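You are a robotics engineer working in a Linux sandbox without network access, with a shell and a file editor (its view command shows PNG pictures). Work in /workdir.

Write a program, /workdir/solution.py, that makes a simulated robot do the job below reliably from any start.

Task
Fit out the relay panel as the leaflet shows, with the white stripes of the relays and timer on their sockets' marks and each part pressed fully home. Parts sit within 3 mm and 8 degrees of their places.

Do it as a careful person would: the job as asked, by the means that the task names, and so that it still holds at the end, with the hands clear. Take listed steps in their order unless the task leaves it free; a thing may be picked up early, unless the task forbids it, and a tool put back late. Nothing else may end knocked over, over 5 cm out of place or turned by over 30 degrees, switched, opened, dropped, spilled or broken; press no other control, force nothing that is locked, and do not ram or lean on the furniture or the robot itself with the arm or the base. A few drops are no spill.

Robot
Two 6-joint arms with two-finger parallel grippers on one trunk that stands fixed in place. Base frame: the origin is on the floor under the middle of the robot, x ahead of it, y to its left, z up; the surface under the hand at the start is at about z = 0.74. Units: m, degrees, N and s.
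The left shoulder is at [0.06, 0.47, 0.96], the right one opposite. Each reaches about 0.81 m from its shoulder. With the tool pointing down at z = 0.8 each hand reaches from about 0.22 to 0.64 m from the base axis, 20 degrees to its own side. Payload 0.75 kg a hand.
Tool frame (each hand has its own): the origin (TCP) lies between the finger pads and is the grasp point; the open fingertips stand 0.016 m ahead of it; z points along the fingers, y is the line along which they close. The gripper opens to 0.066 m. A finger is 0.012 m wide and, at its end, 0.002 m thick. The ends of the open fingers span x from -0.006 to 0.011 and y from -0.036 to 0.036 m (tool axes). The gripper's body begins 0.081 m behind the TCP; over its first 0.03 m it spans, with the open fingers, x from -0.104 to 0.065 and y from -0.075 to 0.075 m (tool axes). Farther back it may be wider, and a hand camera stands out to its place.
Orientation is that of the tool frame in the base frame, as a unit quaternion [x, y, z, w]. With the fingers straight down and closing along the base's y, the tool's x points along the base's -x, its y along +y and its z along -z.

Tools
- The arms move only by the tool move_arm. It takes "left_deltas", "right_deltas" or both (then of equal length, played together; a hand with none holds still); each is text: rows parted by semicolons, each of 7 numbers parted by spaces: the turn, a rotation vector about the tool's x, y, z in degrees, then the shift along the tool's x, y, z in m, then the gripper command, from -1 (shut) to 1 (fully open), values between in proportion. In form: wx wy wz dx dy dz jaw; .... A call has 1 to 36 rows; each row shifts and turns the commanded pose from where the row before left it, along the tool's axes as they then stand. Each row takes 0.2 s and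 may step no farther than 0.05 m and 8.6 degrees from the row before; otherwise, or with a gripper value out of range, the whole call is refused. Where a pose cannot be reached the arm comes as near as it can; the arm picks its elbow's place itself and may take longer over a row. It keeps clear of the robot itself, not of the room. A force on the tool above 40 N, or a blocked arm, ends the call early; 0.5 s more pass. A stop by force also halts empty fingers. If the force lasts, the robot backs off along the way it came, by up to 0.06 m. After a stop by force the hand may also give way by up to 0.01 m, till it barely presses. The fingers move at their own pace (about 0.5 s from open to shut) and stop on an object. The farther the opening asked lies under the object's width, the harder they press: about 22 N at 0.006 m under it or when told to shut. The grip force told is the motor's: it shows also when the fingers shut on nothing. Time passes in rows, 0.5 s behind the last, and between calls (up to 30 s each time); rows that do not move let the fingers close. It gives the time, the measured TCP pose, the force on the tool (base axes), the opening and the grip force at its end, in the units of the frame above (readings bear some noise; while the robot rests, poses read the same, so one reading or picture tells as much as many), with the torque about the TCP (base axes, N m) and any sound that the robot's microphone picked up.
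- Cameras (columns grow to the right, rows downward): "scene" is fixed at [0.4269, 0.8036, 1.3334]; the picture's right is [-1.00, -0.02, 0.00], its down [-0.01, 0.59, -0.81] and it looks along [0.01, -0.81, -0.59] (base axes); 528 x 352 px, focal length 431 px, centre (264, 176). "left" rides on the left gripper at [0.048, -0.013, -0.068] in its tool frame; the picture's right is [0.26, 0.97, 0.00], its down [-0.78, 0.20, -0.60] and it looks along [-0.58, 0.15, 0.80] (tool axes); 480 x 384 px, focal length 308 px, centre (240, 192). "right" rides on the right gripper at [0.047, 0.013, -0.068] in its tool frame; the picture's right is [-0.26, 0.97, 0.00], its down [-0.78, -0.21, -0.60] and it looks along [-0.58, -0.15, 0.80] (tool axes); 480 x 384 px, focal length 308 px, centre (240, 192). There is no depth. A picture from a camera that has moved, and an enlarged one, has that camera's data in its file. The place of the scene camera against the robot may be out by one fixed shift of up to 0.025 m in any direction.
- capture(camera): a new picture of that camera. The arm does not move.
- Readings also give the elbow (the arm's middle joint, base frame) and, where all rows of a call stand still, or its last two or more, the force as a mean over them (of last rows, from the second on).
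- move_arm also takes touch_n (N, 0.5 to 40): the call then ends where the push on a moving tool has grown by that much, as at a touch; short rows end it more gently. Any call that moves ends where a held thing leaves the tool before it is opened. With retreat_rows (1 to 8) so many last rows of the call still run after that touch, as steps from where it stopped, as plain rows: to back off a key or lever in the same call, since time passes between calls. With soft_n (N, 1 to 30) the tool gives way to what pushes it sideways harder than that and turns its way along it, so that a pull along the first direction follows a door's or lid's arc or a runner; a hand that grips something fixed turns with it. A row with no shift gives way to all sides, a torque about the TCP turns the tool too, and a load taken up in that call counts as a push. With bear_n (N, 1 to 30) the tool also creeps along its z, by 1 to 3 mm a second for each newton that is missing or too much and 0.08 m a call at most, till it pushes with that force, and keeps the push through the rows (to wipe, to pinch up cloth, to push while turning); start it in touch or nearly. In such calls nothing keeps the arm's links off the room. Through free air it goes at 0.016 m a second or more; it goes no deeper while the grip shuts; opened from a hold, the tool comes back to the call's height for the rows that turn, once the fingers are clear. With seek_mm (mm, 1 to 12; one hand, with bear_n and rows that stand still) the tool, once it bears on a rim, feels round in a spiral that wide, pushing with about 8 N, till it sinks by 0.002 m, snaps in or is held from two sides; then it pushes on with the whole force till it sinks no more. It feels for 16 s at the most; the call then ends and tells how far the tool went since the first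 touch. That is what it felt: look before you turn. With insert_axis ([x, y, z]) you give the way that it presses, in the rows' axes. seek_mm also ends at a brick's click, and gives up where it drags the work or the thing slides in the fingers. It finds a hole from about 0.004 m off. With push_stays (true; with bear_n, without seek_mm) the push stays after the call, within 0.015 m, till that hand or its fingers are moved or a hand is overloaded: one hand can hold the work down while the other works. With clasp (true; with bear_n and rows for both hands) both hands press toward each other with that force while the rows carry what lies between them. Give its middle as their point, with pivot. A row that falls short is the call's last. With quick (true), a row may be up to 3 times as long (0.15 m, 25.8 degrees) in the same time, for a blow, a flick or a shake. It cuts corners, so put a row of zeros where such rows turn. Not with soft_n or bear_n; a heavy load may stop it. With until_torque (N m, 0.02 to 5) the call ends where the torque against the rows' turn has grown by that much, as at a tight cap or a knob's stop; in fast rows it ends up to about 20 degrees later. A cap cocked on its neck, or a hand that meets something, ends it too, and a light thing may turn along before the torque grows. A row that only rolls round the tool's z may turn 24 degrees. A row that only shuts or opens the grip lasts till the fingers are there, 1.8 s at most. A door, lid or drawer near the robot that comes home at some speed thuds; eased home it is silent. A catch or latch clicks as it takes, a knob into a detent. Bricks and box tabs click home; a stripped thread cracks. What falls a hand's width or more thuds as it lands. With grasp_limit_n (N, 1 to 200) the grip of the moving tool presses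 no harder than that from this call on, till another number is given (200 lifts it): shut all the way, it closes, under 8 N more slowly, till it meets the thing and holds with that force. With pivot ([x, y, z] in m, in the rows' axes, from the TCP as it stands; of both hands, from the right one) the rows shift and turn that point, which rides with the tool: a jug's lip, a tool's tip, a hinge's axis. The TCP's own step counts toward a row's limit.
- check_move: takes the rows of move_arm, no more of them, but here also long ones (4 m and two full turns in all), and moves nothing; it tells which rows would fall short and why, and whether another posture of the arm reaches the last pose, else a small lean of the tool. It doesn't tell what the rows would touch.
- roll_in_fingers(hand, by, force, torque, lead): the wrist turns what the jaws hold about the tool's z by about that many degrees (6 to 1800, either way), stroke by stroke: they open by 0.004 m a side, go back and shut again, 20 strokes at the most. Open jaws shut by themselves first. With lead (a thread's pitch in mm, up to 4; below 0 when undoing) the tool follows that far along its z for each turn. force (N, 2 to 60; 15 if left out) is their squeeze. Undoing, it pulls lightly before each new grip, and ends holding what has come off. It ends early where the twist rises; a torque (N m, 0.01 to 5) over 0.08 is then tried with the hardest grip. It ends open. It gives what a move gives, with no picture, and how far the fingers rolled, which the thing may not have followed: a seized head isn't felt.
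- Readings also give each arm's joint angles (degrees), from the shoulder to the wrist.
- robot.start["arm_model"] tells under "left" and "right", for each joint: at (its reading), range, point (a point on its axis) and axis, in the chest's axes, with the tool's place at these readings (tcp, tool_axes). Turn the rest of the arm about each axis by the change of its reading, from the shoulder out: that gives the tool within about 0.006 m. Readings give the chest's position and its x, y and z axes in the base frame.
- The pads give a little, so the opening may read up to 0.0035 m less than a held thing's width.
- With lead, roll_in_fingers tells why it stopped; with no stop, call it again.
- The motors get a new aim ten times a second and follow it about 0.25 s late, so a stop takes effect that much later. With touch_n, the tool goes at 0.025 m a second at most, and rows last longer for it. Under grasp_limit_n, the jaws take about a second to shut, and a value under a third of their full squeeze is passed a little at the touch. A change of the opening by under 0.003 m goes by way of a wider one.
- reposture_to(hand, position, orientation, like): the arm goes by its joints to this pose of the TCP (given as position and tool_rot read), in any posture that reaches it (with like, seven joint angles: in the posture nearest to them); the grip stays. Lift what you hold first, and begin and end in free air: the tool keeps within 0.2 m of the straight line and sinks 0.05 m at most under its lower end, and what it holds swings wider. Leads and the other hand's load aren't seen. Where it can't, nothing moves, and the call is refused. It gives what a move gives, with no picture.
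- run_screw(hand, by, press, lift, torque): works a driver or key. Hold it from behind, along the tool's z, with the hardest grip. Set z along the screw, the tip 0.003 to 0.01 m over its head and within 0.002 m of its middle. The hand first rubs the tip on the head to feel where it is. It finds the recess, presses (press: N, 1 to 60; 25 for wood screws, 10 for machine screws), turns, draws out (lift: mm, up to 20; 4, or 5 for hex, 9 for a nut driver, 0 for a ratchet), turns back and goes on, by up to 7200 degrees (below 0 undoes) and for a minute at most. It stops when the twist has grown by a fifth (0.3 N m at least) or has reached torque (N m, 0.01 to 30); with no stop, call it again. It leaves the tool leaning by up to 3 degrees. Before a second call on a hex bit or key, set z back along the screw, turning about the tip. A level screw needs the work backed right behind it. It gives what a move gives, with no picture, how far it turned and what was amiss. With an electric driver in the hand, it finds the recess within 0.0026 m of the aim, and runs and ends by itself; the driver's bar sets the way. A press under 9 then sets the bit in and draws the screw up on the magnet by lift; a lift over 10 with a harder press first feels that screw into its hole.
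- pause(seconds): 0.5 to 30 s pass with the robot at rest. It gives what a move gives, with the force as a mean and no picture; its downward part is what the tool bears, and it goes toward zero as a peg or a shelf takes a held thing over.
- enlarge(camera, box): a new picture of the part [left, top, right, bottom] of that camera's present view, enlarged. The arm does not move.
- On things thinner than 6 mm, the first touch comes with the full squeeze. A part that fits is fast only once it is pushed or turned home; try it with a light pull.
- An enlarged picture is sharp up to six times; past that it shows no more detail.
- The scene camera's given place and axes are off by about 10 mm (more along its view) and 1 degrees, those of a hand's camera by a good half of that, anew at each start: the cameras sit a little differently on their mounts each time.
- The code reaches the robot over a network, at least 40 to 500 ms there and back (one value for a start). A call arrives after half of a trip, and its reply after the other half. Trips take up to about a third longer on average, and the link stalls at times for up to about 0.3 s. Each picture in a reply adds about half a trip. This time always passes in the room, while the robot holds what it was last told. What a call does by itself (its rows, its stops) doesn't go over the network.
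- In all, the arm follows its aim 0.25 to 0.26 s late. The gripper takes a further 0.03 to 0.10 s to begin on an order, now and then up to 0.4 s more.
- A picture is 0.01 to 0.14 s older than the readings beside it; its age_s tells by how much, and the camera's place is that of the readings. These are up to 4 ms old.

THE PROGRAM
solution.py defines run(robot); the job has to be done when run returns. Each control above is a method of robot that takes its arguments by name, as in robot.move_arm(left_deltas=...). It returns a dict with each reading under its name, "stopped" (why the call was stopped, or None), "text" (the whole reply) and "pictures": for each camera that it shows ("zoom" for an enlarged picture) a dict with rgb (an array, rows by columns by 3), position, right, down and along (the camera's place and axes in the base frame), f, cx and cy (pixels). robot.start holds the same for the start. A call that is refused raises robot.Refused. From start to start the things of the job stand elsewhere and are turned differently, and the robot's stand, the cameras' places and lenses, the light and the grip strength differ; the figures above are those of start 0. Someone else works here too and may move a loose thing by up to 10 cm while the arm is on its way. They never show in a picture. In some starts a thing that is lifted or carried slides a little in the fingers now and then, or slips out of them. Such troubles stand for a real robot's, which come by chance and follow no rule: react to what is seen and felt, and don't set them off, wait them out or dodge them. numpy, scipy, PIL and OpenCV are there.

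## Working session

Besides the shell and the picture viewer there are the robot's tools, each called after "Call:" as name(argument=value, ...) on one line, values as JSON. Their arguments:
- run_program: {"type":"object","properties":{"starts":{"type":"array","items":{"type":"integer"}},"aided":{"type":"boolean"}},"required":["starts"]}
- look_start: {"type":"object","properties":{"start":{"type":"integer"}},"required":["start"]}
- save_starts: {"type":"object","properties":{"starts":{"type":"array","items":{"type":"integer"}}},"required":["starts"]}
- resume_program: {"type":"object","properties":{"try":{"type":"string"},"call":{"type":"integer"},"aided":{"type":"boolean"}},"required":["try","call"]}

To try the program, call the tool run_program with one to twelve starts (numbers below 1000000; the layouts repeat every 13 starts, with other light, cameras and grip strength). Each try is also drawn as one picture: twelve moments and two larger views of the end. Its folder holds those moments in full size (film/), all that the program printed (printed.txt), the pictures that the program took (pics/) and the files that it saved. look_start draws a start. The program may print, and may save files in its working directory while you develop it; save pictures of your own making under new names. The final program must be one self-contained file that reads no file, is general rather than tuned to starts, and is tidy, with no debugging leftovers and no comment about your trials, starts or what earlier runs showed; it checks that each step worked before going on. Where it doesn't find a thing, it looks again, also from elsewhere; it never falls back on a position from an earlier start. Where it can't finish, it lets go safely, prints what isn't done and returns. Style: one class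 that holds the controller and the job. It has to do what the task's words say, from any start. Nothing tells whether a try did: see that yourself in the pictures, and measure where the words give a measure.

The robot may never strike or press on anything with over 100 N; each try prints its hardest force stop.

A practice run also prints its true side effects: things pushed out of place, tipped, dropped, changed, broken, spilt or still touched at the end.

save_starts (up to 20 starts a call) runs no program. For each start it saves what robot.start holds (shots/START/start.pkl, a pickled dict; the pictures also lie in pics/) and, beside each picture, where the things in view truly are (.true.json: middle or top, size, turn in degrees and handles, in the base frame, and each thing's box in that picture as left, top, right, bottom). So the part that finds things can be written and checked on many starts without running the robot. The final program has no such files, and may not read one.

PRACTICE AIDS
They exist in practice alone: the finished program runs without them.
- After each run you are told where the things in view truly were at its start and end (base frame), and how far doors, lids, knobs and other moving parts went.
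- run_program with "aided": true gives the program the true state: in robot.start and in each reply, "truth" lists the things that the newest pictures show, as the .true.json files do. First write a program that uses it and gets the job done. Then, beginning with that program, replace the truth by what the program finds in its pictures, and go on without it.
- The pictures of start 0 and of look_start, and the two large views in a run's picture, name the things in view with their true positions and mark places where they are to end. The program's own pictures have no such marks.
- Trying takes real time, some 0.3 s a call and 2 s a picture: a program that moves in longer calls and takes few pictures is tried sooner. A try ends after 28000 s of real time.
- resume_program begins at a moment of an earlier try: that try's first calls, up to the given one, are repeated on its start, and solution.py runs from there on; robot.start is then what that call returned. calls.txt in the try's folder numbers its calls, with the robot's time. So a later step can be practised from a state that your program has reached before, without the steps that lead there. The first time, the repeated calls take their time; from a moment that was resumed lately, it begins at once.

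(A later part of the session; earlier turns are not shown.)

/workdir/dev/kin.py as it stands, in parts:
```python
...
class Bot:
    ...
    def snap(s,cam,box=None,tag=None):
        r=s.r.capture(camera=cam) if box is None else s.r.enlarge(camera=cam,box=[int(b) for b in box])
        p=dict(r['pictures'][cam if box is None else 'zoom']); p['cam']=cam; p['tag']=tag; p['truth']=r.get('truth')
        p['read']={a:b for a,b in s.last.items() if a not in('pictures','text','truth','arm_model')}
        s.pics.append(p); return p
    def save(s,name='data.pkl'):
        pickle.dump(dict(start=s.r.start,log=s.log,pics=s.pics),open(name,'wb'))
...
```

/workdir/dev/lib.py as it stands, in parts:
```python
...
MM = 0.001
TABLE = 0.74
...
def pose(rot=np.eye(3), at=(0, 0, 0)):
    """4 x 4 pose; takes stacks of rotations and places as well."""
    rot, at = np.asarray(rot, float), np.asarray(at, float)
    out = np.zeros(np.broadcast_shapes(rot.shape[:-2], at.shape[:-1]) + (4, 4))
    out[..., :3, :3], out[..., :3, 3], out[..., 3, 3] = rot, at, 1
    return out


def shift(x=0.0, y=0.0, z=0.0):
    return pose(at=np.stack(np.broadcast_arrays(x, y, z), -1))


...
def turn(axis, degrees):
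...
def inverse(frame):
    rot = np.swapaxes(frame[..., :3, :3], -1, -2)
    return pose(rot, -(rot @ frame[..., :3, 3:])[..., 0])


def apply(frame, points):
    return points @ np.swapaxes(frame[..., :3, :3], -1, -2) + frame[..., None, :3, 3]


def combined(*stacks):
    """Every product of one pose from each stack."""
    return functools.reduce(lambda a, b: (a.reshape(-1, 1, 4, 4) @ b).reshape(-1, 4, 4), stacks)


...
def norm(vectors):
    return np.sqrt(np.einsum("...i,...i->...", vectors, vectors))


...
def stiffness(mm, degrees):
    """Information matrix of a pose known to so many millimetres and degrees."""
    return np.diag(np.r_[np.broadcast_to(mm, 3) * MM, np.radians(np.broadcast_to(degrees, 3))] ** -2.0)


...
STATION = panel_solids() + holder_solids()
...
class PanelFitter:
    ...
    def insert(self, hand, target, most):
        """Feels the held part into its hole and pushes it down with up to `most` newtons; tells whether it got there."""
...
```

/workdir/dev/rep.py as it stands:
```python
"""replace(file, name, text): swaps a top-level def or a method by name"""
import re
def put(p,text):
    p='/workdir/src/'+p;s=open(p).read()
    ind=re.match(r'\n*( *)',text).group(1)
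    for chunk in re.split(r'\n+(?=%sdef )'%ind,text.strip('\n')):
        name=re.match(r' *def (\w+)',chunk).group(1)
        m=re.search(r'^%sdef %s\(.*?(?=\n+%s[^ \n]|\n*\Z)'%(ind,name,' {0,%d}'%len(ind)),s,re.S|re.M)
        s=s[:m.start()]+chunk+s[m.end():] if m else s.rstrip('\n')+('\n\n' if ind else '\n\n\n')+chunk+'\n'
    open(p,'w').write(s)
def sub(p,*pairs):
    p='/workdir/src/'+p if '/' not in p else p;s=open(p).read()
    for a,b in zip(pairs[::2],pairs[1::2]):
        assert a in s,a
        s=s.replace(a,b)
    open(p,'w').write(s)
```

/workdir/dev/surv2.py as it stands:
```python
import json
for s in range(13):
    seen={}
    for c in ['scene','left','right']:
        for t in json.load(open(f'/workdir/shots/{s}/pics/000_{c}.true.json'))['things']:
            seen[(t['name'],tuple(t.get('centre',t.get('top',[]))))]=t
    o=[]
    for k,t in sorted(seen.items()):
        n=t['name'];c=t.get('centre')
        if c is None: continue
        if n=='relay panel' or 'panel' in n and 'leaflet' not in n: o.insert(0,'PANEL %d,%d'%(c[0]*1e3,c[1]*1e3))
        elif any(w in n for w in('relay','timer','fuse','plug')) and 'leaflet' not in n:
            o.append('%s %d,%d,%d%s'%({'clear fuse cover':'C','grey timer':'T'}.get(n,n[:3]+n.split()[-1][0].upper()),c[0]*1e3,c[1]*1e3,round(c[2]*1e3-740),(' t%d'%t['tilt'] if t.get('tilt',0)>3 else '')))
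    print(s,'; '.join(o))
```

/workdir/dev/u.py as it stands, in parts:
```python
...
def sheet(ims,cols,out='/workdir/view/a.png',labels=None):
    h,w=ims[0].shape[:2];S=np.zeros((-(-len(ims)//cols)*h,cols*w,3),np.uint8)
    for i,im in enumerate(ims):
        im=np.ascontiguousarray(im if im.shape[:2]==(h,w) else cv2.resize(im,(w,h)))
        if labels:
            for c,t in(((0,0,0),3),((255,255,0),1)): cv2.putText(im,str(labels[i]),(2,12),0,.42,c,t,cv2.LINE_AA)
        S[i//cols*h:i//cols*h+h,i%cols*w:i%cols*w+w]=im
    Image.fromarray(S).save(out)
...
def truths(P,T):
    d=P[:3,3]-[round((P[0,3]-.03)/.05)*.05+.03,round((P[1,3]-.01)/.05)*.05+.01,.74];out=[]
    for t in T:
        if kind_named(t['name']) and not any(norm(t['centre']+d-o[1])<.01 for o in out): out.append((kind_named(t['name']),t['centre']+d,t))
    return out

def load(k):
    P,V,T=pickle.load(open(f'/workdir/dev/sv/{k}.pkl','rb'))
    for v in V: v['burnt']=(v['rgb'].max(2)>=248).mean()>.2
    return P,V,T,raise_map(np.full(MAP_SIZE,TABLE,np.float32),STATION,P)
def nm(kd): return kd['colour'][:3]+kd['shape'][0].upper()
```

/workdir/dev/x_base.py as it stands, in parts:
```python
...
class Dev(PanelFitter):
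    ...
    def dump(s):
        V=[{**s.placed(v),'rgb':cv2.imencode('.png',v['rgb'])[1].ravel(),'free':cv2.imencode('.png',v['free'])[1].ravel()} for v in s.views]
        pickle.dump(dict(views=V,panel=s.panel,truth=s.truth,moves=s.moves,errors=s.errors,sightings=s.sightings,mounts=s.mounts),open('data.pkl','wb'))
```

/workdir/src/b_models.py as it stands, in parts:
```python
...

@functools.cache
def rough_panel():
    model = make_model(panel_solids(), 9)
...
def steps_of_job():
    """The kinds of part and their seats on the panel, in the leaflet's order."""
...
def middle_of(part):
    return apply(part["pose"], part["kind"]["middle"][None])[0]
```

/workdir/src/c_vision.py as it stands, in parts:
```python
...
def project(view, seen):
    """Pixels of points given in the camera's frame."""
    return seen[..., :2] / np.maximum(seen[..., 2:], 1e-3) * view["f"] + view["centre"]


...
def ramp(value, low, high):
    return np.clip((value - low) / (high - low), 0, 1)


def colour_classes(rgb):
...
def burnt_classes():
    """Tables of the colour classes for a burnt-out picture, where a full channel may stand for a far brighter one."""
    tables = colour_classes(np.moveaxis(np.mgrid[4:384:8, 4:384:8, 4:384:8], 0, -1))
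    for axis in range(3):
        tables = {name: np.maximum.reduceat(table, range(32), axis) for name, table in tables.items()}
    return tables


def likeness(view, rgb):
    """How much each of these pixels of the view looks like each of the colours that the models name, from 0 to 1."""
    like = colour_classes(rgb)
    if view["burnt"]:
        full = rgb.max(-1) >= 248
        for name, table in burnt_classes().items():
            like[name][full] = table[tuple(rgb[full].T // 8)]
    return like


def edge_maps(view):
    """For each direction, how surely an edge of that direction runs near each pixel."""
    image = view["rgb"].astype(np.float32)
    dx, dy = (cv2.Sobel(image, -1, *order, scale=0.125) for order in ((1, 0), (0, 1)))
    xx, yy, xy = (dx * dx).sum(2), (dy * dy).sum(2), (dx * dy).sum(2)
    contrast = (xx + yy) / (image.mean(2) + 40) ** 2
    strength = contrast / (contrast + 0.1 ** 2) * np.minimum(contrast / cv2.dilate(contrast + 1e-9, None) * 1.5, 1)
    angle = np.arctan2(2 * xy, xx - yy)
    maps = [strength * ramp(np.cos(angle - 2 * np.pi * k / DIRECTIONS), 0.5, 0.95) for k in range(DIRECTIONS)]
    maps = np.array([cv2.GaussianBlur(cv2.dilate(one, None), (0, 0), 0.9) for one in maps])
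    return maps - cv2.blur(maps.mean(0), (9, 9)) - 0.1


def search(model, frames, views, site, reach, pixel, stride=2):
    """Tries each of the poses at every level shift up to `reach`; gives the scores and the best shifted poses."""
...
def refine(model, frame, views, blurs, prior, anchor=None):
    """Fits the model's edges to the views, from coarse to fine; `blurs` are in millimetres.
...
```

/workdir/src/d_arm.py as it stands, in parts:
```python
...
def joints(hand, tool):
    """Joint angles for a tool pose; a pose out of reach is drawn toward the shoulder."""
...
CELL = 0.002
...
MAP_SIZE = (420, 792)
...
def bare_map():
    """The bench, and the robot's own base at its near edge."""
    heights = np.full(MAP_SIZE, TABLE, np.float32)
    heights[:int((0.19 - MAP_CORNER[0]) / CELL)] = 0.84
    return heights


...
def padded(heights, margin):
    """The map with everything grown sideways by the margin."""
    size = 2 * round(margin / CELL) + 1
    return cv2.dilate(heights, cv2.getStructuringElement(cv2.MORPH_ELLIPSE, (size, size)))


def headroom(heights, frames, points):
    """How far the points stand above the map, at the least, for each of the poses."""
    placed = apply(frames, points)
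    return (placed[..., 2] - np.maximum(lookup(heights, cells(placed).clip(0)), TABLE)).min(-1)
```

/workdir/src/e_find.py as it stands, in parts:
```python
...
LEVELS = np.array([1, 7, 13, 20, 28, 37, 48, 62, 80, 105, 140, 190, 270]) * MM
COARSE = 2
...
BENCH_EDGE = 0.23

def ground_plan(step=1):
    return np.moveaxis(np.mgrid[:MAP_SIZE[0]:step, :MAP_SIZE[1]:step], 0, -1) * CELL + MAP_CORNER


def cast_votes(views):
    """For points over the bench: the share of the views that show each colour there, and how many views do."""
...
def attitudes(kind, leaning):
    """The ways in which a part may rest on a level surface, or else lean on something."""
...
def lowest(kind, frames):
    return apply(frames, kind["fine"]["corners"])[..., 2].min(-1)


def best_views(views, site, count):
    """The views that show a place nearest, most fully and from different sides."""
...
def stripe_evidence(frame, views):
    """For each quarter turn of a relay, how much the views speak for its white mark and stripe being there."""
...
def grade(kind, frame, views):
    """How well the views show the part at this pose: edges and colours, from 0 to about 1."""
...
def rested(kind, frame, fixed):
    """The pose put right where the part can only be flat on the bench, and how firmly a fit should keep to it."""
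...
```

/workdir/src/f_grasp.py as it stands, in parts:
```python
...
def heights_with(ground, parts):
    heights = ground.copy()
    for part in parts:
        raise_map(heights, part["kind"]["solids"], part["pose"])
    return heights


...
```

```bash
cd /workdir; grep -h SEEK runs/021_start57/log.txt | head -2 | cut -c1-700; python3 - <<'E'
import re,glob
for f in sorted(glob.glob('runs/021_*/log.txt')):
    print('==',f[5:16])
    for l in open(f):
        if 'MOVE' in l: m=' '.join(l.split()[3:5])
        if ' tilt ' in l: t=l.split()[-1][:4]
        if 'truth before' in l: b=re.sub(r'\s+',' ',l.split('before')[1].replace('array','').replace('(','').replace(')','').replace('.,',''))
        if 'SEEK' in l: s=('SNAP ' if 'snap' in l else '')+l[l.rindex('['):].strip()
        if 'truth pressed' in l: print(m,t,b,'|',s,re.sub(r'\s+',' ',l.split('pressed')[1].replace('array','').replace('(','').replace(')','').replace('.,','')))
E
```

```text
223 SEEK ["left joints allow a turn about the tool's z of: [280.0, -60.0]", 'the left tool went since the first touch: [0.0003, -0.0003, -0.0062]', 'stopped in row 3 (left hand): it sank and bears again, or is held from two sides; the commanded pose is now the measured one'] [ 0.34 -0.78  5.59 -0.21  0.76 -0.52] [5.2, -1.4, 4.7]
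314 SEEK ["left joints allow a turn about the tool's z of: [30.0, -310.0]", 'the left tool went since the first touch: [-0.002, -0.0025, -0.0132]', 'heard: snap', 'stopped in row 3 (left hand): it sank and bears again, or is held from two sides; the commanded pose is now the measured one'] [-0.43  0.73  0.67  0.41  0.59  0.21] [-0.8, 0.0, 2.9]
== 021_start54
plug red 10.7  [-18 -35 48.], -90.0, 1 [-18.03 -34.99 46.97] pre [ 0.26 0.89 18.72 0.42 -0.02 0.13]  | SNAP [-3.1, 1.2, 3.6]  [-18 -36 31.], -90.0, 1 [ 0.15 -0.59 0.95 -2.9 0.21 0.16] 
relay blue 36.1  [-61 203 48.], -46.0, 2 [-58.56 201.88 49.07] pre [ 0.39 -0.86 12.97 0.34 -0.2 -0.34]  | [8.4, 1.9, 5.1]  [-59 202 37.], -44.0, 0 [ 0.72 -1.47 0.48 -0.69 1.04 2.18] 
relay blue 5.99  [50 93 55.], -90.0, 0 [49.81 92.48 54.61] pre [-0.59 -0.2 11.31 -0.27 -0.42 -0.14]  | SNAP [-0.6, 1.1, 3.4]  [50 93 44.], -90.0, 0 [-0.2 -0.28 0.93 0. -0.17 -0.35] 
plug yellow 24.4  [-19 -95 44.], 89.0, 1 [-18.81 -95.47 41.68] pre [-0.03 0.35 13.43 -0.49 0.15 -0.11]  | SNAP [-2.9, 1.4, 1.3]  [-18 -96 31.], 90.0, 1 [ 0.21 -0.14 1.02 1.64 0.92 -0.4 ] 
relay orange 24.4  [49 29 58.], -90.0, 1 [49.29 31.19 55.42] pre [-0.61 0.58 12.12 -0.04 -0.41 0.26]  | [-3.5, 1.4, 0.3]  [50 31 48.], -90.0, 1 [-0.09 -0.24 4.74 1.12 0.31 0.04] 
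fuse green 23.6  [-43 103 43.], 90.0, 1 [-42.02 102.27 47.57] pre [-0.87 2.53 18.59 -0.66 -0.1 -0.12]  | SNAP [-4.0, 0.3, 7.4]  [-42 102 30.], 90.0, 3 [-0.46 0.02 -0.02 -1.13 -0.29 -0.12] 
== 021_start56
plug red 32.4  [-18 -35 44.], -90.0, 2 [-17.52 -35.22 41.96] pre [ 0.34 0.77 13.71 -0.97 0.44 0.13]  | [-3.3, 2.5, 0.5]  [-18 -36 34.], -90.0, 1 [ 0.32 -0.16 5.6 0.01 0.88 -0.09] 
relay blue 53.2  [50 93 56.], -91.0, 1 [49.73 92.8 55.52] pre [ 0.33 -0.6 12.22 -0.73 -0.22 -0.17]  | SNAP [-4.8, 0.3, 0.5]  [50 93 45.], -90.0, 1 [0.06 0.09 0.71 0.13 0.59 0.23] 
plug yellow 43.2  [-17 -96 47.], 89.0, 1 [-17.06 -95.87 45.96] pre [-0.63 -0.13 17.72 0.87 -0.09 -0.55]  | SNAP [-3.0, 2.2, 1.6]  [-18 -96 31.], 90.0, 1 [0.1 0.28 1.63 1.03 0.07 1.07] 
relay orange 29.2  [50 29 58.], -91.0, 2 [49.36 32.08 53.75] pre [-0.39 0.83 10.45 -0.28 0.23 -0.35]  | SNAP [-3.8, 3.3, 3.4]  [50 31 45.], -90.0, 1 [ 0.03 0.53 0.93 -0.42 -0.5 0.17] 
fuse green 17.0  [-42 103 41.], -90.0, 8 [-43.03 102.05 41.01] pre [-0.7 0.18 12.21 0.78 1.03 -0.23]  | SNAP [-3.4, 2.1, 4.3]  [-41 102 30.], -90.0, 5 [ 0.71 -0.94 3.7 2.51 -7.31 -1.58] 
== 021_start57
plug red 29.1  [-18 -35 44.], -90.0, 1 [-18.15 -36.04 42.16] pre [-0.16 -0.04 13.91 0.13 0.35 0.03]  | [5.2, -1.4, 4.7]  [-18 -36 35.], -90.0, 1 [ 0.21 -0.25 5.66 0.71 1.25 -0.6 ] 
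relay blue 18.3  [50 91 58.], -90.0, 1 [52.07 96.26 57.35] pre [ 2.4 3.23 14.05 -0.17 -0.44 0.96]  | SNAP [-0.8, 0.0, 2.9]  [50 93 45.], -90.0, 1 [-0.02 0.44 0.81 -0.28 -0.56 0.1 ] 
plug yellow 36.6  [-18 -96 43.], 90.0, 2 [-18.06 -95.35 47.21] pre [-0.03 0.67 18.96 0.4 0.15 -0.1 ]  | [-6.4, 3.4, -0.6]  [-18 -97 35.], 90.0, 2 [ 0.34 -1.19 6.31 2.15 1.84 -0.66] 
relay orange 17.3  [50 31 56.], -90.0, 1 [49.5 31.02 58.15] pre [-0.59 -0.08 14.85 -0.35 0.91 -0. ]  | [0.4, 0.0, 4.9]  [48 32 49.], -90.0, 4 [-0.61 1.02 5.21 0.15 -3.9 -0.16] 
fuse green 6.44  [-43 104 39.], -89.0, 23 [-41.78 101.78 43.96] pre [ 0.18 -0.23 15.16 -0.59 -0.12 0.2 ]  | SNAP [-2.6, 2.2, 3.6]  [-41 102 30.], -90.0, 22 [ 0.79 -0.04 0.06 -1.89 0.1 0.06] 
== 021_start61
plug red 0.98  [-17 -36 48.], -89.0, 0 [-17.03 -36.13 47.23] pre [ 0.8 -0.05 18.98 0.01 0.05 -0.09]  | SNAP [2.5, 1.7, 5.1]  [-18 -35 31.], -90.0, 1 [-0.04 1.74 -2.79 -0.66 3.25 0.7 ] 
relay blue 41.3  [49 96 58.], -89.0, 1 [50.07 92.62 56.36] pre [ 0.78 -0.58 13.06 0.12 -0.15 -0.3 ]  | [1.8, 4.3, 4.0]  [51 94 48.], -90.0, 2 [ 0.25 -0.07 4.52 -0.76 1.74 -0.27] 
plug yellow 1.25  [-18 -96 43.], -89.0, 1 [-18.35 -95.75 43.57] pre [-0.81 0.33 15.32 -0.07 -0.01 -0.04]  | SNAP [3.5, 2.0, 6.3]  [-18 -96 31.], -90.0, 1 [-0.53 1.18 -1.87 -0.69 1.93 2.29] 
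relay orange 33.4  [50 31 55.], -90.0, 0 [49.44 32.19 57.69] pre [-0.13 0.8 14.39 -0.46 -0.17 -0.33]  | [-2.5, -0.9, 2.3]  [50 33 49.], -90.0, 3 [-0.08 0.74 4.82 -1.74 -0.63 0.35] 
fuse green 19.5  [-42 102 41.], 90.0, 24 [-43.42 101.37 38.7 ] pre [ 0.94 -2.32 9.63 -0.14 -0.73 -0.22]  | SNAP [-4.0, -3.5, 3.8]  [-41 102 30.], 90.0, 29 [-0.76 -0.11 0.22 -0.08 -0.94 0.25] 
== 021_start63
plug red 42.3  [-18 -36 45.], 91.0, 2 [-18.84 -35.87 48.01] pre [-0.98 0.17 19.76 -0.19 0.53 -0.2 ]  | [-3.5, -2.9, 3.6]  [-17 -35 35.], 90.0, 3 [ 0.44 0.5 5.64 -1.1 2.83 -0.88] 
relay blue 40.5  [49 94 55.], -90.0, 1 [48.98 93.13 55.84] pre [-0.38 0.35 12.55 1.1 -0.41 -0.36]  | [-2.8, 2.2, 4.7]  [52 93 48.], -90.0, 4 [0.75 0.16 4.41 0.1 3.78 0.01] 
plug yellow 47.5  [-18 -96 41.], 89.0, 1 [-16.84 -96.77 44. ] pre [ 0.86 -0.72 15.75 -0.14 0.1 -1.32]  | SNAP [-5.8, -3.3, 1.0]  [-18 -96 31.], 90.0, 1 [-0.1 0.59 1.74 2.64 0.84 0.42] 
relay orange 41.6  [ 5 201 45.], -60.0, 1 [ 3.46 202. 46.77] pre [-0.75 0.56 10.67 0.3 0.48 -0.46]  | [8.2, -2.0, 3.4]  [ 5 203 37.], -58.0, 0 [ 0.89 0.41 0.53 -0.07 -0.37 1.54] 
relay orange 55.8  [50 31 54.], -89.0, 0 [50.51 31.21 57.34] pre [ 1.08 -0.02 14.05 -0.26 -0.74 0.05]  | [-5.3, 3.2, 4.0]  [49 31 48.], -90.0, 1 [ 0.29 -0.34 4.74 -0.13 -1.78 -1.43] 
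fuse green 42.9  [-41 101 39.], 90.0, 10 [-42.66 101.99 40.15] pre [-0.35 1.7 11.22 0.46 -0.27 0.17]  | SNAP [-2.9, 0.5, 3.9]  [-41 102 30.], 90.0, 10 [ 1.05 0.15 -0.05 -0.08 -0.21 -0.23] 
== 021_start64
plug red 35.4  [-17 -36 40.], -91.0, 2 [-19.17 -35.41 43.45] pre [-1.4 0.7 15.2 -0.49 -0.59 -0.59]  | [-3.6, 5.1, 3.4]  [-17 -36 35.], -90.0, 3 [-0.11 -0.55 6.7 0.31 0.68 2.43] 
relay blue 25.9  [51 93 58.], -91.0, 1 [49.91 93.82 61.02] pre [ 1.11 0.61 17.72 0.49 -0.83 -0.42]  | [-2.7, 1.4, 2.8]  [50 92 49.], -90.0, 2 [ 0.13 -0.32 4.88 2.37 1.06 0.2 ] 
plug yellow 43.0  [-18 -97 44.], 90.0, 1 [-17.09 -96.44 42.05] pre [-0.2 0.32 13.8 0.16 0.15 0.02]  | [-3.9, -0.9, 0.5]  [-17 -95 34.], 90.0, 2 [-0.37 -0.32 5.61 2.81 -1.31 0.16] 
relay orange 50.9  [ 5 267 51.], -151.0, 1 [ 2.38 268.48 49.34] pre [-0.52 -0.33 13.24 -0.05 0.13 0.23]  | [6.9, -8.8, 3.8]  [ 6 272 39.], -155.0, 6 [-2.49 1.27 2.37 -5.47 -1.06 -4.8 ] 
relay orange 40.9  [49 31 54.], -90.0, 1 [48.98 31.31 53.84] pre [-0.52 0.2 10.54 0.8 -0.14 -0.57]  | [-5.1, 2.4, 3.6]  [54 31 50.], -90.0, 8 [1.21 0.02 5.91 1.28 7.92 0.27] 
```

```bash
cd /workdir
grep -v -e settle -e sight -e aligned -e ' dest ' runs/021_start64/log.txt | cut -c1-150 | awk '/STOPPED/&&!f{f=NR} {a[NR]=$0} END{for(i=f-7;i<f+4;i++)print a[i]}'; grep -e MOVE -e STOPPED runs/021_start64/log.txt | cut -c1-60 | tr '\n' ';'; grep -h -e measure -e aligned -e watch runs/021_start63/log.txt | sed -n 1,22p
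```

```text
187 watch True [ 0.39 -0.22  0.94]
187 measure [0.71 0.72 0.71 0.71 0.45] [0. 0.] [ 0.94  0.49  0.84 -1.21  0.63 -0.55]
187 line miss [-3.19  1.05  6.25  0.66  0.78  1.14]
189 measure [0.62 0.62 0.56 0.62 0.54] [0. 0.] [ 0.2   0.31 -0.47 -0.88  0.62 -0.4 ]
189 line miss [-0.17 -0.28 -8.35  0.16  0.2   0.54]
197 tilt 35.45
197 truth before (array([-17., -36.,  40.]), -91.0, 2) [-19.17 -35.41  43.45] pre [-1.4   0.7  15.2  -0.49 -0.59 -0.59]
203 STOPPED stopped in row 3 (left hand): it sank and bears again, or is held from two sides; the commanded pose is now the measured one []
203 SEEK ["left joints allow a turn about the tool's z of: [250.0, -90.0]", 'the left tool went since the first touch: [0.0015, -0.0007, -0.009]', 'st
203 measure [0.56 0.56 0.52 0.48 0.51] [0. 0.] [-0.05 -0.38 -0.66 -2.05  3.08 -1.2 ]
203 truth pressed (array([-17., -36.,  35.]), -90.0, 3) [-0.11 -0.55  6.7   0.31  0.68  2.43]
160 ==== MOVE plug red 3.21 left [0.66 0.3  0.76];203 STOPPED stopped in row 3 (left hand): it sank and bears ;210 ==== MOVE relay blue 0.64 left [0.46 0.21 0.78];263 STOPPED stopped in row 3 (left hand): it sank and bears ;272 ==== MOVE plug yellow 2.38 right [ 0.65 -0.12  0.76];316 STOPPED stopped in row 3 (right hand): it sank and bears;324 ==== MOVE relay orange 6.18 left [0.53 0.38 0.76];342 STOPPED stopped in row 15 (left hand): the force on the ;343 STOPPED stopped in row 3 (left hand): the force on the t;344 STOPPED stopped in row 3 (left hand): the force on the t;345 STOPPED stopped in row 3 (left hand): the force on the t;347 STOPPED stopped in row 3 (left hand): the force on the t;348 STOPPED stopped in row 3 (left hand): the force on the t;349 STOPPED stopped in row 3 (left hand): the force on the t;350 STOPPED stopped in row 3 (left hand): the force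 on the t;351 STOPPED stopped in row 3 (left hand): the force on the t;353 STOPPED stopped in row 3 (left hand): the force on the t;354 STOPPED stopped in row 3 (left hand): the force on the t;357 STOPPED stopped in row 3 (left hand): the force on the t;421 ==== MOVE relay orange 4.94 left [0.56 0.37 0.76];433 STOPPED None ['left hand out of reach, approached as far;436 STOPPED None ['left hand out of reach, approached as far;437 STOPPED None ['left hand out of reach, approached as far;438 STOPPED None ['left hand out of reach, approached as far;439 STOPPED None ['left hand out of reach, approached as far;440 STOPPED None ['left hand out of reach, approached as far;440 STOPPED None ['left hand out of reach, approached as far;441 STOPPED None ['left hand out of reach, approached as far;443 STOPPED stopped in row 7 (left hand): the force on the t;444 STOPPED stopped in row 3 (left hand): the force on the t;446 STOPPED stopped in row 3 (left hand): the force on the t;448 STOPPED stopped in row 4 (left hand): the force on the t;515 ==== MOVE relay orange 10.35 left [0.62 0.36 0.76];554 ==== MOVE relay orange 6.02 left [0.37 0.1  0.76];564 STOPPED None ['left hand out of reach, approached as far;565 STOPPED None ['left hand out of reach, approached as far;566 STOPPED None ['left hand out of reach, approached as far;567 STOPPED None ['left hand out of reach, approached as far;568 STOPPED None ['left hand out of reach, approached as far;568 STOPPED None ['left hand out of reach, approached as far;569 STOPPED None ['left hand out of reach, approached as far;570 STOPPED None ['left hand out of reach, approached as far;571 STOPPED None ['left hand out of reach, approached as far;572 STOPPED stopped in row 3 (left hand): the force on the t;574 STOPPED stopped in row 3 (left hand):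 the force on the t;576 STOPPED stopped in row 3 (left hand): the force on the t;579 STOPPED None ['left hand out of reach, approached as far;638 ==== MOVE relay orange 6.33 left [0.36 0.11 0.76];709 ==== MOVE relay orange 1.47 left [0.52 0.28 0.78];763 STOPPED stopped in row 3 (left hand): it sank and bears ;278 watch True [0.51 0.2  0.92]
278    aligned 35 0.69 [-0.44 -1.58 -1.42 -0.34 -0.69  0.08]
278    aligned 34 0.65 [ 0.46 -0.26  0.43 -0.03 -0.27  0.08]
278 measure [0.67 0.67 0.67 0.67 0.63] [0. 0.] [-2.41  1.8   2.18  2.79  3.98  0.95]
283    aligned 37 0.68 [-0.24 -1.72 -1.32 -0.35 -0.73  0.04]
283    aligned 36 0.65 [ 0.35 -0.38  0.4   0.05 -0.27  0.07]
283 measure [0.71 0.71 0.71 0.71 0.45] [0. 0.] [ 0.05 -0.21  0.53 -1.37  1.41  0.13]
290 STOPPED stopped in row 3 (right hand): it sank and bears again, or is held from two sides; the commanded pose is now the measured one []
290 SEEK ["right joints allow a turn about the tool's z of: [100.0, -250.0]", 'the right tool went since the first touch: [0.0015, 0.0003, -0.0056]', 'stopped in row 3 (right hand): it sank and bears again, or is held from two sides; the commanded pose is now the measured one'] [ 1.79  0.74  5.16 -0.42 -0.76  0.04] [-3.5, -2.9, 3.6]
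290    aligned 39 0.67 [-0.15 -1.65 -1.38 -0.43 -0.73  0.02]
290    aligned 38 0.64 [ 0.79  0.09  0.48  0.06 -0.26  0.11]
290 measure [0.61 0.61 0.62 0.57 0.53] [0. 0.] [ 0.06 -0.09 -0.84  1.08  3.61  0.2 ]
344 watch True [ 0.56 -0.1   0.94]
344    aligned 44 0.72 [ 0.05 -0.08  0.02 -0.04 -0.1   0.  ]
344    aligned 43 0.72 [-0.05  0.68 -0.52 -0.15 -0.2  -0.  ]
344 measure [0.75 0.75 0.75 0.43 0.42] [0.78 0.86] [ 0.02  0.03 -2.07 -0.39 -2.46 -0.63]
350    aligned 46 0.70 [-0.56 -0.06  0.07 -0.02  0.01 -0.08]
350    aligned 45 0.71 [-0.58 -0.1  -0.78 -0.39 -0.16 -0.06]
350 measure [0.75 0.75 0.75 0.33 0.45] [0.79 0.84] [ 0.13 -0.05  0.27 -0.16  0.27 -0.23]
361 STOPPED stopped in row 3 (left hand): it sank and bears again, or is held from two sides; the commanded pose is now the measured one []
361 SEEK ["left joints allow a turn about the tool's z of: [60.0, -280.0]", 'the left tool went since the first touch: [0.0033, 0.0004, -0.0099]', 'stopped in row 3 (left hand): it sank and bears again, or is held from two sides; the commanded pose is now the measured one'] [ 4.72  0.12  3.46  0.21 -3.12  0.23] [-2.8, 2.2, 4.7]
361    aligned 48 0.69 [ 0.01 -0.26  0.08 -0.07 -0.1  -0.07]
```

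```bash
cd /workdir && awk '$1>=324 && $1<=343 || $1>=421 && $1<=436 || $1>=554 && $1<=565' runs/021_start64/log.txt | grep -v -e link -e fuse -e topped -e timer | cut -c1-260; python3 - <<'E'
exec(open('/workdir/dev/u.py').read())
D=pickle.load(open('/workdir/runs/021_start64/data.pkl','rb'))
for h,o,r,k,F,T,t in D['moves']:
    if 324<t<343.5 or 421<t<434 or 554<t<565: print(t,h,len(o),k,o[-1][:3,3],joints(h,o[-1]),joints(h,r),F)
print([(v['n'],v['t']) for v in D['views'] if 320<v['t']<365 or 420<v['t']<455 or 550<v['t']<585])
E
```

```text
324 truth (array([-18., -95.,  34.]), 90.0, 1) [-17.29 -96.13  28.25]
324 ==== MOVE relay orange 6.18 left [0.53 0.38 0.76]
338 close 55 0.87 [0.64 0.87 1.  ] [ -1.19  -0.29  -0.08   0.49   0.43 -90.21]
342 settle [13.47  9.81 63.03] -0.57 [ 2.34 -0.78 -0.14]
343 settle [16.96 12.29 64.73] 0.77 [ 3.16 -0.48 -0.69]
421 orange relay 0.90 [-2.99  0.83 -1.41]
421 ==== MOVE relay orange 4.94 left [0.56 0.37 0.76]
430 close 69 1.12 [0.86 0.85 1.  ] [  -3.43    0.06    2.18    0.08   -0.44 -180.01]
433 STOPPED None ['left hand out of reach, approached as far as the arm can: row 6 (row 6: joint 6 at its end (1 is at the shoulder); short by 0.003 m and 3.0 degrees)']
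433 settle [-16.53   8.89   0.02] 24.32 [107.2   26.11 -79.89]
436 STOPPED None ['left hand out of reach, approached as far as the arm can: row 14 (row 14: joint 2 at its end (1 is at the shoulder); short by 0.008 m and 8.0 degrees)']
436 settle [-116.14   25.53    0.08] -0.68 [-98.32 -25.99  69.34]
554 truth (array([-152.,   93.,   16.]), -148.0, 90) [-152.1    91.21   16.62]
554 ==== MOVE relay orange 6.02 left [0.37 0.1  0.76]
562 close 86 0.89 [0.67 0.86 1.  ] [-1.15  0.03 -0.32  0.66 -0.14 89.6 ]
564 STOPPED None ['left hand out of reach, approached as far as the arm can: row 8 (row 8: joint 2, 5 at its end (1 is at the shoulder); short by 0.009 m and 8.0 degrees)']
564 settle [10.8  30.38 47.99] -82.76 [32.41  0.45 21.85]
565 STOPPED None ['left hand out of reach, approached as far as the arm can: row 1 (row 1: joint 2, 5 at its end (1 is at the shoulder); short by 0.011 m and 6.0 degrees)']
565 settle [10.78 30.31 47.62] -83.89 [32.19  0.72 20.92]
324.4 left 18 True [0.28 0.47 1.1 ] [ -1.24 -35.06 114.65   2.33  86.77  -4.73] [ -1.12 -34.53 114.44   2.27  86.98  -4.67] [3.0, -0.8, 1.8]
332.6 right 20 True [ 0.27 -0.47  1.1 ] [ -0.32 -35.13 114.77   0.05  88.84   4.16] [ -0.14 -34.18 114.36   0.06  89.02   4.36] [2.5, -0.8, 2.2]
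336.3 left 16 True [0.57 0.4  0.83] [ -1.98  49.63  57.17 -15.08  85.88 -49.23] [ -1.65  49.49  58.81 -15.03  85.35 -48.63] [-7.4, 0.7, 1.2]
337.8 left 4 True [0.57 0.4  0.83] [ -1.98  49.63  57.17 -15.08  85.88 -49.23] [ -1.75  49.66  58.48 -15.    85.35 -48.81] [-8.5, 0.1, 0.7]
341.7 left 8 False [0.56 0.36 0.75] [ 10.35  65.95  87.7  -98.26  82.04  60.11] [ 11.22  58.42  90.44 -98.89  83.07  54.82] [-0.6, 0.7, 3.2]
342.8 left 3 False [0.55 0.36 0.7 ] [  9.74  72.06  84.53 -97.93  81.04  63.04] [ 11.28  59.18  88.75 -98.95  83.76  53.36] [4.4, 0.2, 2.3]
421.2 left 22 True [0.48 0.13 1.01] [-51.96  39.86  47.21  39.64  95.24   7.61] [-51.74  40.51  47.62  39.2   94.98   7.64] [-0.1, 0.0, 0.9]
430.3 left 20 True [0.6  0.4  0.83] [  1.73  65.11  31.05 -25.63 102.68 122.95] [  1.76  64.99  33.22 -25.27 101.77 123.34] [5.0, -0.5, 0.6]
432.6 left 8 False [0.46 0.37 0.78] [  -3.53  106.81   24.13 -127.08  150.55 -107.53] [ 10.11  50.63  77.81 -58.17  75.76 174.86] [7.1, 0.1, -4.0]
554.4 left 6 True [0.39 0.1  0.85] [-53.27  32.01  85.81  15.72  56.46 -93.67] [-53.35  34.25  86.36  15.98  56.02 -94.09] [0.1, -0.5, -3.1]
560.1 left 13 True [0.41 0.12 0.83] [-33.66  47.15  67.62 -29.26  80.78 -58.17] [-33.91  47.54  68.02 -28.6   80.86 -58.6 ] [-3.2, 1.4, 1.7]
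561.6 left 4 True [0.41 0.12 0.83] [-33.66  47.15  67.62 -29.26  80.78 -58.17] [-33.89  47.5   68.15 -28.77  80.65 -58.46] [-2.0, 1.1, 1.6]
564.1 left 8 False [0.31 0.18 0.75] [ -40.84   91.26   24.13  -30.35  145.94 -123.73] [-39.28  69.45  39.07 -20.58 121.91 -95.9 ] [-16.8, 12.6, 3.7]
[(54, 324.4), (55, 337.8), (56, 356.7), (57, 363.4), (68, 421.2), (69, 430.3), (70, 448.3), (85, 554.4), (86, 561.6), (87, 576.5), (88, 578.7), (89, 584.8)]
```

```bash
cd /workdir
rm -f dev/survey.pkl dev/sv/*.parts; df -h /workdir | tail -1; du -sh runs dev/sv; cat > dev/mk_sv.py <<'E'
exec(open('/workdir/dev/u.py').read())
for f in sys.argv[1:]:
    D=pickle.load(open(f+'/data.pkl','rb'));V=[v for v in D['views'] if v.get('tag')=='survey'][:32] or D['views'][:28]
    if len(V)<20: continue
    T=list({(t['name'],tuple(np.round(t['centre'],2))):t for v in V for t in v.get('truth',[]) if 'centre' in t}.values())
    for v in V:
        if v['rgb'].ndim>1: v['rgb']=cv2.imencode('.png',v['rgb'])[1].ravel();v['free']=cv2.imencode('.png',v['free'])[1].ravel()
    k=f.split('start')[1];print(k,int(k)%13,len(V),len(truths(D['panel'],T)))
    if T: pickle.dump((D['panel'],V,T),open(f'/workdir/dev/sv/{k}.pkl','wb'))
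E
python3 - <<'E'
import sys;sys.path.insert(0,'/workdir/dev')
from rep import *
sub('/workdir/dev/u.py',"    for v in V: v['burnt']","    for v in V: unpack(v);v['burnt']","def load(k):","def unpack(v):\n    if v['rgb'].ndim==1: v['rgb']=cv2.imdecode(v['rgb'],1);v['free']=cv2.imdecode(v['free'],0)\n    return v\ndef load(k):","np.full(MAP_SIZE,TABLE,np.float32),STATION","bare_map(),STATION")
E
python3 dev/mk_sv.py runs/015_* runs/020_start58 runs/021_*; ls dev/sv; cat dev/t_find.py; python3 dev/surv2.py | sed -n 1,4p | cut -c1-600
```

```text
/dev/vda        252G  3.3G   78G   5% /
1.7G	runs
231M	dev/sv
55 3 28 14
59 7 29 14
60 8 29 14
62 10 29 14
58 6 29 14
54 2 29 14
56 4 29 14
57 5 29 14
61 9 29 14
63 11 29 14
64 12 28 14
26.pkl
27.pkl
28.pkl
29.pkl
31.pkl
32.pkl
33.pkl
35.pkl
39.pkl
40.pkl
48.pkl
54.pkl
55.pkl
56.pkl
57.pkl
58.pkl
59.pkl
60.pkl
61.pkl
62.pkl
63.pkl
64.pkl
from u import *
ims=[];L=[]
for k in sys.argv[2:]:
    P,V,T,fx=load(k);t0=time.time();F=find_parts([a for a,b in steps_of_job()],V,fx);TT=truths(P,T)
    ok=lambda f:any(kd is f['kind'] and norm(middle_of(f)-p)<.008 for kd,p,t in TT)
    print(k,'%.0fs'%(time.time()-t0),len(TT),'found',sum(map(ok,F)),'low',' '.join('%s:%.2f%s'%(nm(f['kind']),f['grade'],'' if ok(f) else '(X)') for f in F if f['grade']<.65 or not ok(f)),'| missed',[nm(kd) for kd,p,t in TT if not any(kd is f['kind'] and norm(middle_of(f)-p)<.008 for f in F)])
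    bad=[]
    for f in sorted([f for f in find_parts.fits if f['grade']>.3 and not ok(f)],key=lambda f:-f['grade']):
        if not any(g['kind'] is f['kind'] and overlap(f,g) for g in bad+[x for x in F if x is not f]): bad.append(f)
    for f in bad[:5]+[f for f in F if ok(f)][-2:]:
        v=best_views(V,middle_of(f),1)
        if v: ims.append(draw(crop(v[0],middle_of(f),.045,130),[(f['kind']['rough'],f['pose'])]));L.append('%s %s %.2f %s'%(k,nm(f['kind']),f['grade'],'ok'*ok(f)))
    pickle.dump((P,[(f['kind']['shape'],f['kind']['colour'],f['pose']) for f in F]),open(f'sv/{k}.parts','wb'))
sheet(ims,14,labels=L,out='/workdir/view/%s.png'%sys.argv[1])
0 blaP 674,131,19; bluP 614,399,19; bluR 312,234,32; bluR 428,23,32; C 278,-45,18; C 542,-196,18; C 573,-296,18; greF 485,-93,7 t169; greF 720,-181,7; T 490,203,26 t59; oraR 369,105,32; redF 615,-135,7; redP 292,152,19; yelP 412,-33,19
1 blaP 429,46,11 t90; bluP 682,188,19; bluR 389,-57,16 t90; bluR 421,-1,32; C 315,-221,18; C 555,-215,18; C 616,-342,18; greF 375,-405,7; greF 448,-204,7 t101; T 529,112,34; oraR 371,242,16 t90; redF 568,-445,7; redP 666,-129,19; yelP 636,98,6 t90
2 blaP 609,295,19; bluP 478,316,19; bluR 698,194,32; bluR 717,364,32; C 328,94,18; C 377,-150,18; C 658,66,18; greF 491,-79,15 t11; greF 658,-86,7; T 351,212,34; oraR 637,227,32; redF 604,-207,7; redP 359,354,19; yelP 412,280,19
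3 blaP 300,162,19; bluP 692,398,19; bluR 296,331,16 t90; bluR 397,281,16 t90; C 296,-130,18; C 407,-300,18; C 543,-98,18; greF 354,38,7; greF 387,117,7; T 475,213,28 t69; oraR 679,340,32; redF 377,-42,7; redP 541,206,19; yelP 660,125,19
```

```bash
cd /workdir && python3 - <<'E'
import sys;sys.path.insert(0,'dev')
from rep import *
put('c_vision.py','''
def likeness(view, rgb):
    """How much each of these pixels of the view looks like each of the colours that the models name, from 0 to 1."""
    like = colour_classes(rgb)
    full = (rgb.max(-1) >= 248) & (view["burnt"] | (rgb.min(-1) < 228))
    index = tuple(rgb[full].T // 8)
    for name, table in burnt_classes().items():
        like[name][full] = table[index]
    return like

def without(view, things, grow):
    """The view with these solids, each lot at its pose, left out; `grow` is a margin in millimetres."""
    free = view["free"].copy()
    for solids, frame in things:
        for rings, _ in solids:
            seen = apply(inverse(view["camera"]) @ frame, rings.reshape(-1, 3))
            if seen[:, 2].max() > 0.02:
                hull = cv2.convexHull(np.rint(project(view, seen).clip(-3e4, 3e4)).astype(np.int32))
                cv2.fillConvexPoly(free, hull, 0)
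                cv2.polylines(free, [hull], True, 0, 1 + int(2 * grow * MM * view["f"] / seen[:, 2].max()))
    return {**view, "free": free}
''')
import re
s=open('src/c_vision.py').read();s=re.sub(r'def silhouette\(.*?\n\n\n','',s,1,re.S);open('src/c_vision.py','w').write(s)
put('b_models.py','''
def bodies(parts):
    return [(part["kind"]["solids"], part["pose"]) for part in parts]

def others(parts, *left_out):
    return [part for part in parts if not any(part is other for other in left_out)]

def lacking(parts):
    """The kinds of which the job needs more than these parts."""
    needed = [kind for kind, _ in steps_of_job()]
    return [kind for kind in {id(kind): kind for kind in needed}.values()
            if sum(part["kind"] is kind for part in parts) < sum(other is kind for other in needed)]
''')
s=open('src/f_grasp.py').read();s=re.sub(r'def others\(.*?\n\n\n','',s,1,re.S);open('src/f_grasp.py','w').write(s)
put('e_find.py','''
def clutter_of(views, things, known):
    """Map of how high other things than the known ones may stand, where no bare bench was seen.

    The tall things, the leaflets, lean away from the robot, and nothing stands close before the robot.
    """
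    shares, seen = cast_votes([without(view, things, 5) for view in views])
    strange = padded(np.where(ground_plan()[..., 0] > BENCH_EDGE, known, 0), 0.04)[::COARSE, ::COARSE] < TABLE + MM
    filled = np.cumprod(np.where(seen < 2, strange & (shares["thing"] + (seen < 1) > 0.75), shares["thing"] > 0.8), 0)
    heights = np.r_[0, LEVELS[1:], LEVELS[-1]].astype(np.float32)[filled.sum(0)]
    heights[ground_plan(COARSE)[..., 0] < np.where(seen[0] < 3, 0.34, BENCH_EDGE + 0.02)] = 0
    heights = cv2.morphologyEx(heights, cv2.MORPH_CLOSE, np.ones((3, 3)))
    heights = cv2.morphologyEx(heights, cv2.MORPH_OPEN, cv2.getStructuringElement(cv2.MORPH_ELLIPSE, (7, 7)))
    for before, row in zip(heights, heights[1:]):
        np.minimum(row, np.maximum(before, 0.04) + 1.8 * CELL * COARSE, out=row)
    return TABLE + cv2.resize(heights, MAP_SIZE[::-1], interpolation=cv2.INTER_NEAREST)

def examine(kind, site, views, fixed, leaning, reach=0.022):
    """The best fit of a part of this kind near a site."""
    views = best_views(views, site, 5)
    if not views:
        return {"grade": 0}
    ways = attitudes(kind, leaning)
    low, high = np.percentile(fixed[norm(ground_plan() - site[:2]) < 0.03], [0, 55 if leaning else 80])
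    floors = np.linspace(low, high, min(int((high - low) / 0.006 + 1.5), 2 if leaning else 4))
    frames = combined(shift(*site[:2], floors), shift(z=-lowest(kind, ways)) @ ways)
    scores, frames = search(kind["rough"], frames, views[:4], np.r_[site[:2], floors[0] + 0.02], reach, 0.0018)
    fits, starts = [], []
    for frame in frames[np.argsort(-scores)[:40]]:
        middle = apply(frame, kind["middle"][None])[0]
        if len(fits) < 3 and all(norm(middle - at) + 0.02 * norm(frame[:3, 2] - axis) > 0.006 for at, axis in starts):
            starts.append((middle, frame[:3, 2]))
            fits.append(fit_part({"kind": kind, "pose": frame}, views, fixed))
    return max(fits, key=lambda fit: fit["grade"])

def centred(view, kind, frame):
    """The view with its camera shifted by the few millimetres that make it agree best with a part's pose."""
    found = search(kind["rough"], frame[None], [view], apply(frame, kind["middle"][None])[0], 0.004, MM, 1)[1][0]
    return {**view, "camera": frame @ inverse(found) @ view["camera"]}

def fit_part(part, views, fixed):
    """The part as the views show it near its pose, with a grade from 0 to about 1."""
    kind = part["kind"]
    frame = refine(kind["rough"], part["pose"], views, (2.5, 1.5, 0.8), stiffness(3, 5))[0]
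    frame, prior = rested(kind, frame, fixed)
    frame = refine(kind["rough"], frame, views, (1.5, 0.8), prior)[0]
    views = [centred(view, kind, frame) for view in views]
    part = with_stripe({**part, "pose": refine(kind["rough"], frame, views, (1.2, 0.6), prior)[0]}, views)
    frame = refine(kind["fine"], part["pose"], views, (0.6, 0.3), rested(kind, part["pose"], fixed)[1])[0]
    colour, edges = grade(kind, frame, views)
    body = kind["rough"]["points"][kind["rough"]["points"][:, 2] > -MM]
    gap = np.sort(headroom(fixed, frame @ pose(at=body), np.zeros((1, 3))))
    sunk, afloat = -gap[len(gap) // 8], headroom(fixed, frame, kind["fine"]["points"])
    likely = ramp(sunk, 0.012, 0.004) * ramp(afloat, 0.014, 0.005)
    return {**part, "pose": frame, "grade": 2 * colour * (edges - 0.2) * likely, "marks": np.r_[colour, edges, likely]}

def with_stripe(part, views):
    """The part, turned if it is a relay so that its stripe is where these views and earlier ones speak for."""
    if part["kind"]["shape"] != "relay":
        return part
    evidence = 0.6 * part.get("stripe", 0) + stripe_evidence(part["pose"], views)
    return {**part, "pose": part["pose"] @ turn("z", 90 * evidence.argmax()),
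            "stripe": np.roll(evidence, -evidence.argmax())}

def guesses(kinds, sites, views, fixed, known, leaning, own, any_colour):
    """Fits of these kinds at so many unexplained sites of their own colour and of any colour; the best first."""
    fits = []
    for kind in kinds:
        first, second = ([site for site in sites[name] if all(
            norm((site - middle_of(part))[:2]) > 0.02 for part in known)] for name in (kind["colour"], "thing"))
        fits += [examine(kind, site, views, fixed, leaning) for site in first[:own] + second[:any_colour]]
    return sorted((fit for fit in fits if fit["grade"] > 0.25), key=lambda fit: -fit["grade"])
''')
s=open('src/e_find.py').read();s=re.sub(r'def stripe_side\(.*?\n\n\n','',s,1,re.S);s=re.sub(r'def find_parts\(.*?\n\n\n','',s,1,re.S);s=s.replace('def ground_plan','@functools.cache\ndef ground_plan');open('src/e_find.py','w').write(s)
E
cat > dev/t_clut.py <<'E'
exec(open('/workdir/dev/u.py').read())
ims=[]
for k in sys.argv[2:]:
    P,V,T,fx=load(k);F=[];t0=time.time()
    for kd,p,t in truths(P,T):
        f=examine(kd,p,V,fx,False,.008)
        if f['grade']<.7 or 8<t['tilt']<82: f=max(f,examine(kd,p,V,fx,True,.008),key=lambda f:f['grade'])
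        F.append(f)
    print(k,'%.0fs'%(time.time()-t0),' '.join('%s:%.2f/%.2f'%(nm(f['kind']),f['grade'],f['marks'][1]) for f in F if f['grade']<.85))
    pickle.dump((P,[(f['kind']['shape'],f['kind']['colour'],f['pose']) for f in F]),open(f'/workdir/dev/sv/{k}.parts','wb'))
    H=heights_with(fx,F);C=clutter_of(V,[(STATION,P)]+bodies(F),H);np.save(f'/workdir/dev/sv/{k}.npy',C)
    im=np.dstack([np.sqrt((C-TABLE).clip(0)/.27)*255,np.sqrt((H-TABLE).clip(0)/.1)*255,0*H]).astype(np.uint8)[::-1,::-1]
    ims.append(cv2.resize(im,(528,280),interpolation=cv2.INTER_AREA))
sheet(ims,3,labels=sys.argv[2:],out='/workdir/view/%s.png'%sys.argv[1])
E
python3 dev/t_clut.py a 39 40 54 55 56 57 & python3 dev/t_clut.py b 58 59 60 61 62 63 64 31 48; wait
```

```text
39 6s oraR:0.76/0.73 bluR:0.83/0.73 greF:0.76/0.66 greF:0.77/0.72 redP:0.84/0.70 yelP:0.82/0.75 bluP:0.78/0.69 blaP:0.76/0.73
40 7s bluR:0.59/0.67 bluR:0.82/0.74 greF:0.64/0.61 greF:0.58/0.68 blaP:0.71/0.74
54 5s bluR:0.85/0.74 greF:0.80/0.77
55 5s bluR:0.77/0.76 bluR:0.79/0.77 greF:0.82/0.73 bluP:0.77/0.74 blaP:0.72/0.81
56 5s bluR:0.75/0.78 oraR:0.77/0.79 greF:0.84/0.76
57 6s oraR:0.74/0.76 bluR:0.85/0.73 greR:0.82/0.64 greF:0.83/0.73 redP:0.84/0.75 yelP:0.69/0.76 bluP:0.83/0.63 blaP:0.41/0.77
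58 6s bluR:0.82/0.71 greF:0.60/0.63 greF:0.79/0.67 yelP:0.71/0.77 blaP:0.70/0.78
59 7s greF:0.72/0.72 greF:0.76/0.75 redF:0.71/0.67
60 4s greF:0.83/0.72 greF:0.85/0.72
61 8s bluR:0.70/0.77 oraR:0.79/0.80 greF:0.77/0.71 greF:0.76/0.69 yelP:0.56/0.72
62 5s greR:0.83/0.76 greF:0.84/0.73
63 5s greF:0.80/0.72 blaP:0.74/0.76
64 6s blaP:0.49/0.79
31 7s oraR:0.69/0.78 bluR:0.84/0.76 greF:0.75/0.68 redP:0.78/0.79 yelP:0.77/0.77 blaP:0.61/0.79
48 6s bluR:0.72/0.78 yelP:0.75/0.75<stdin>:26: DeprecationWarning: 'count' is passed as positional argument
<stdin>:40: DeprecationWarning: 'count' is passed as positional argument
<stdin>:114: DeprecationWarning: 'count' is passed as positional argument
```

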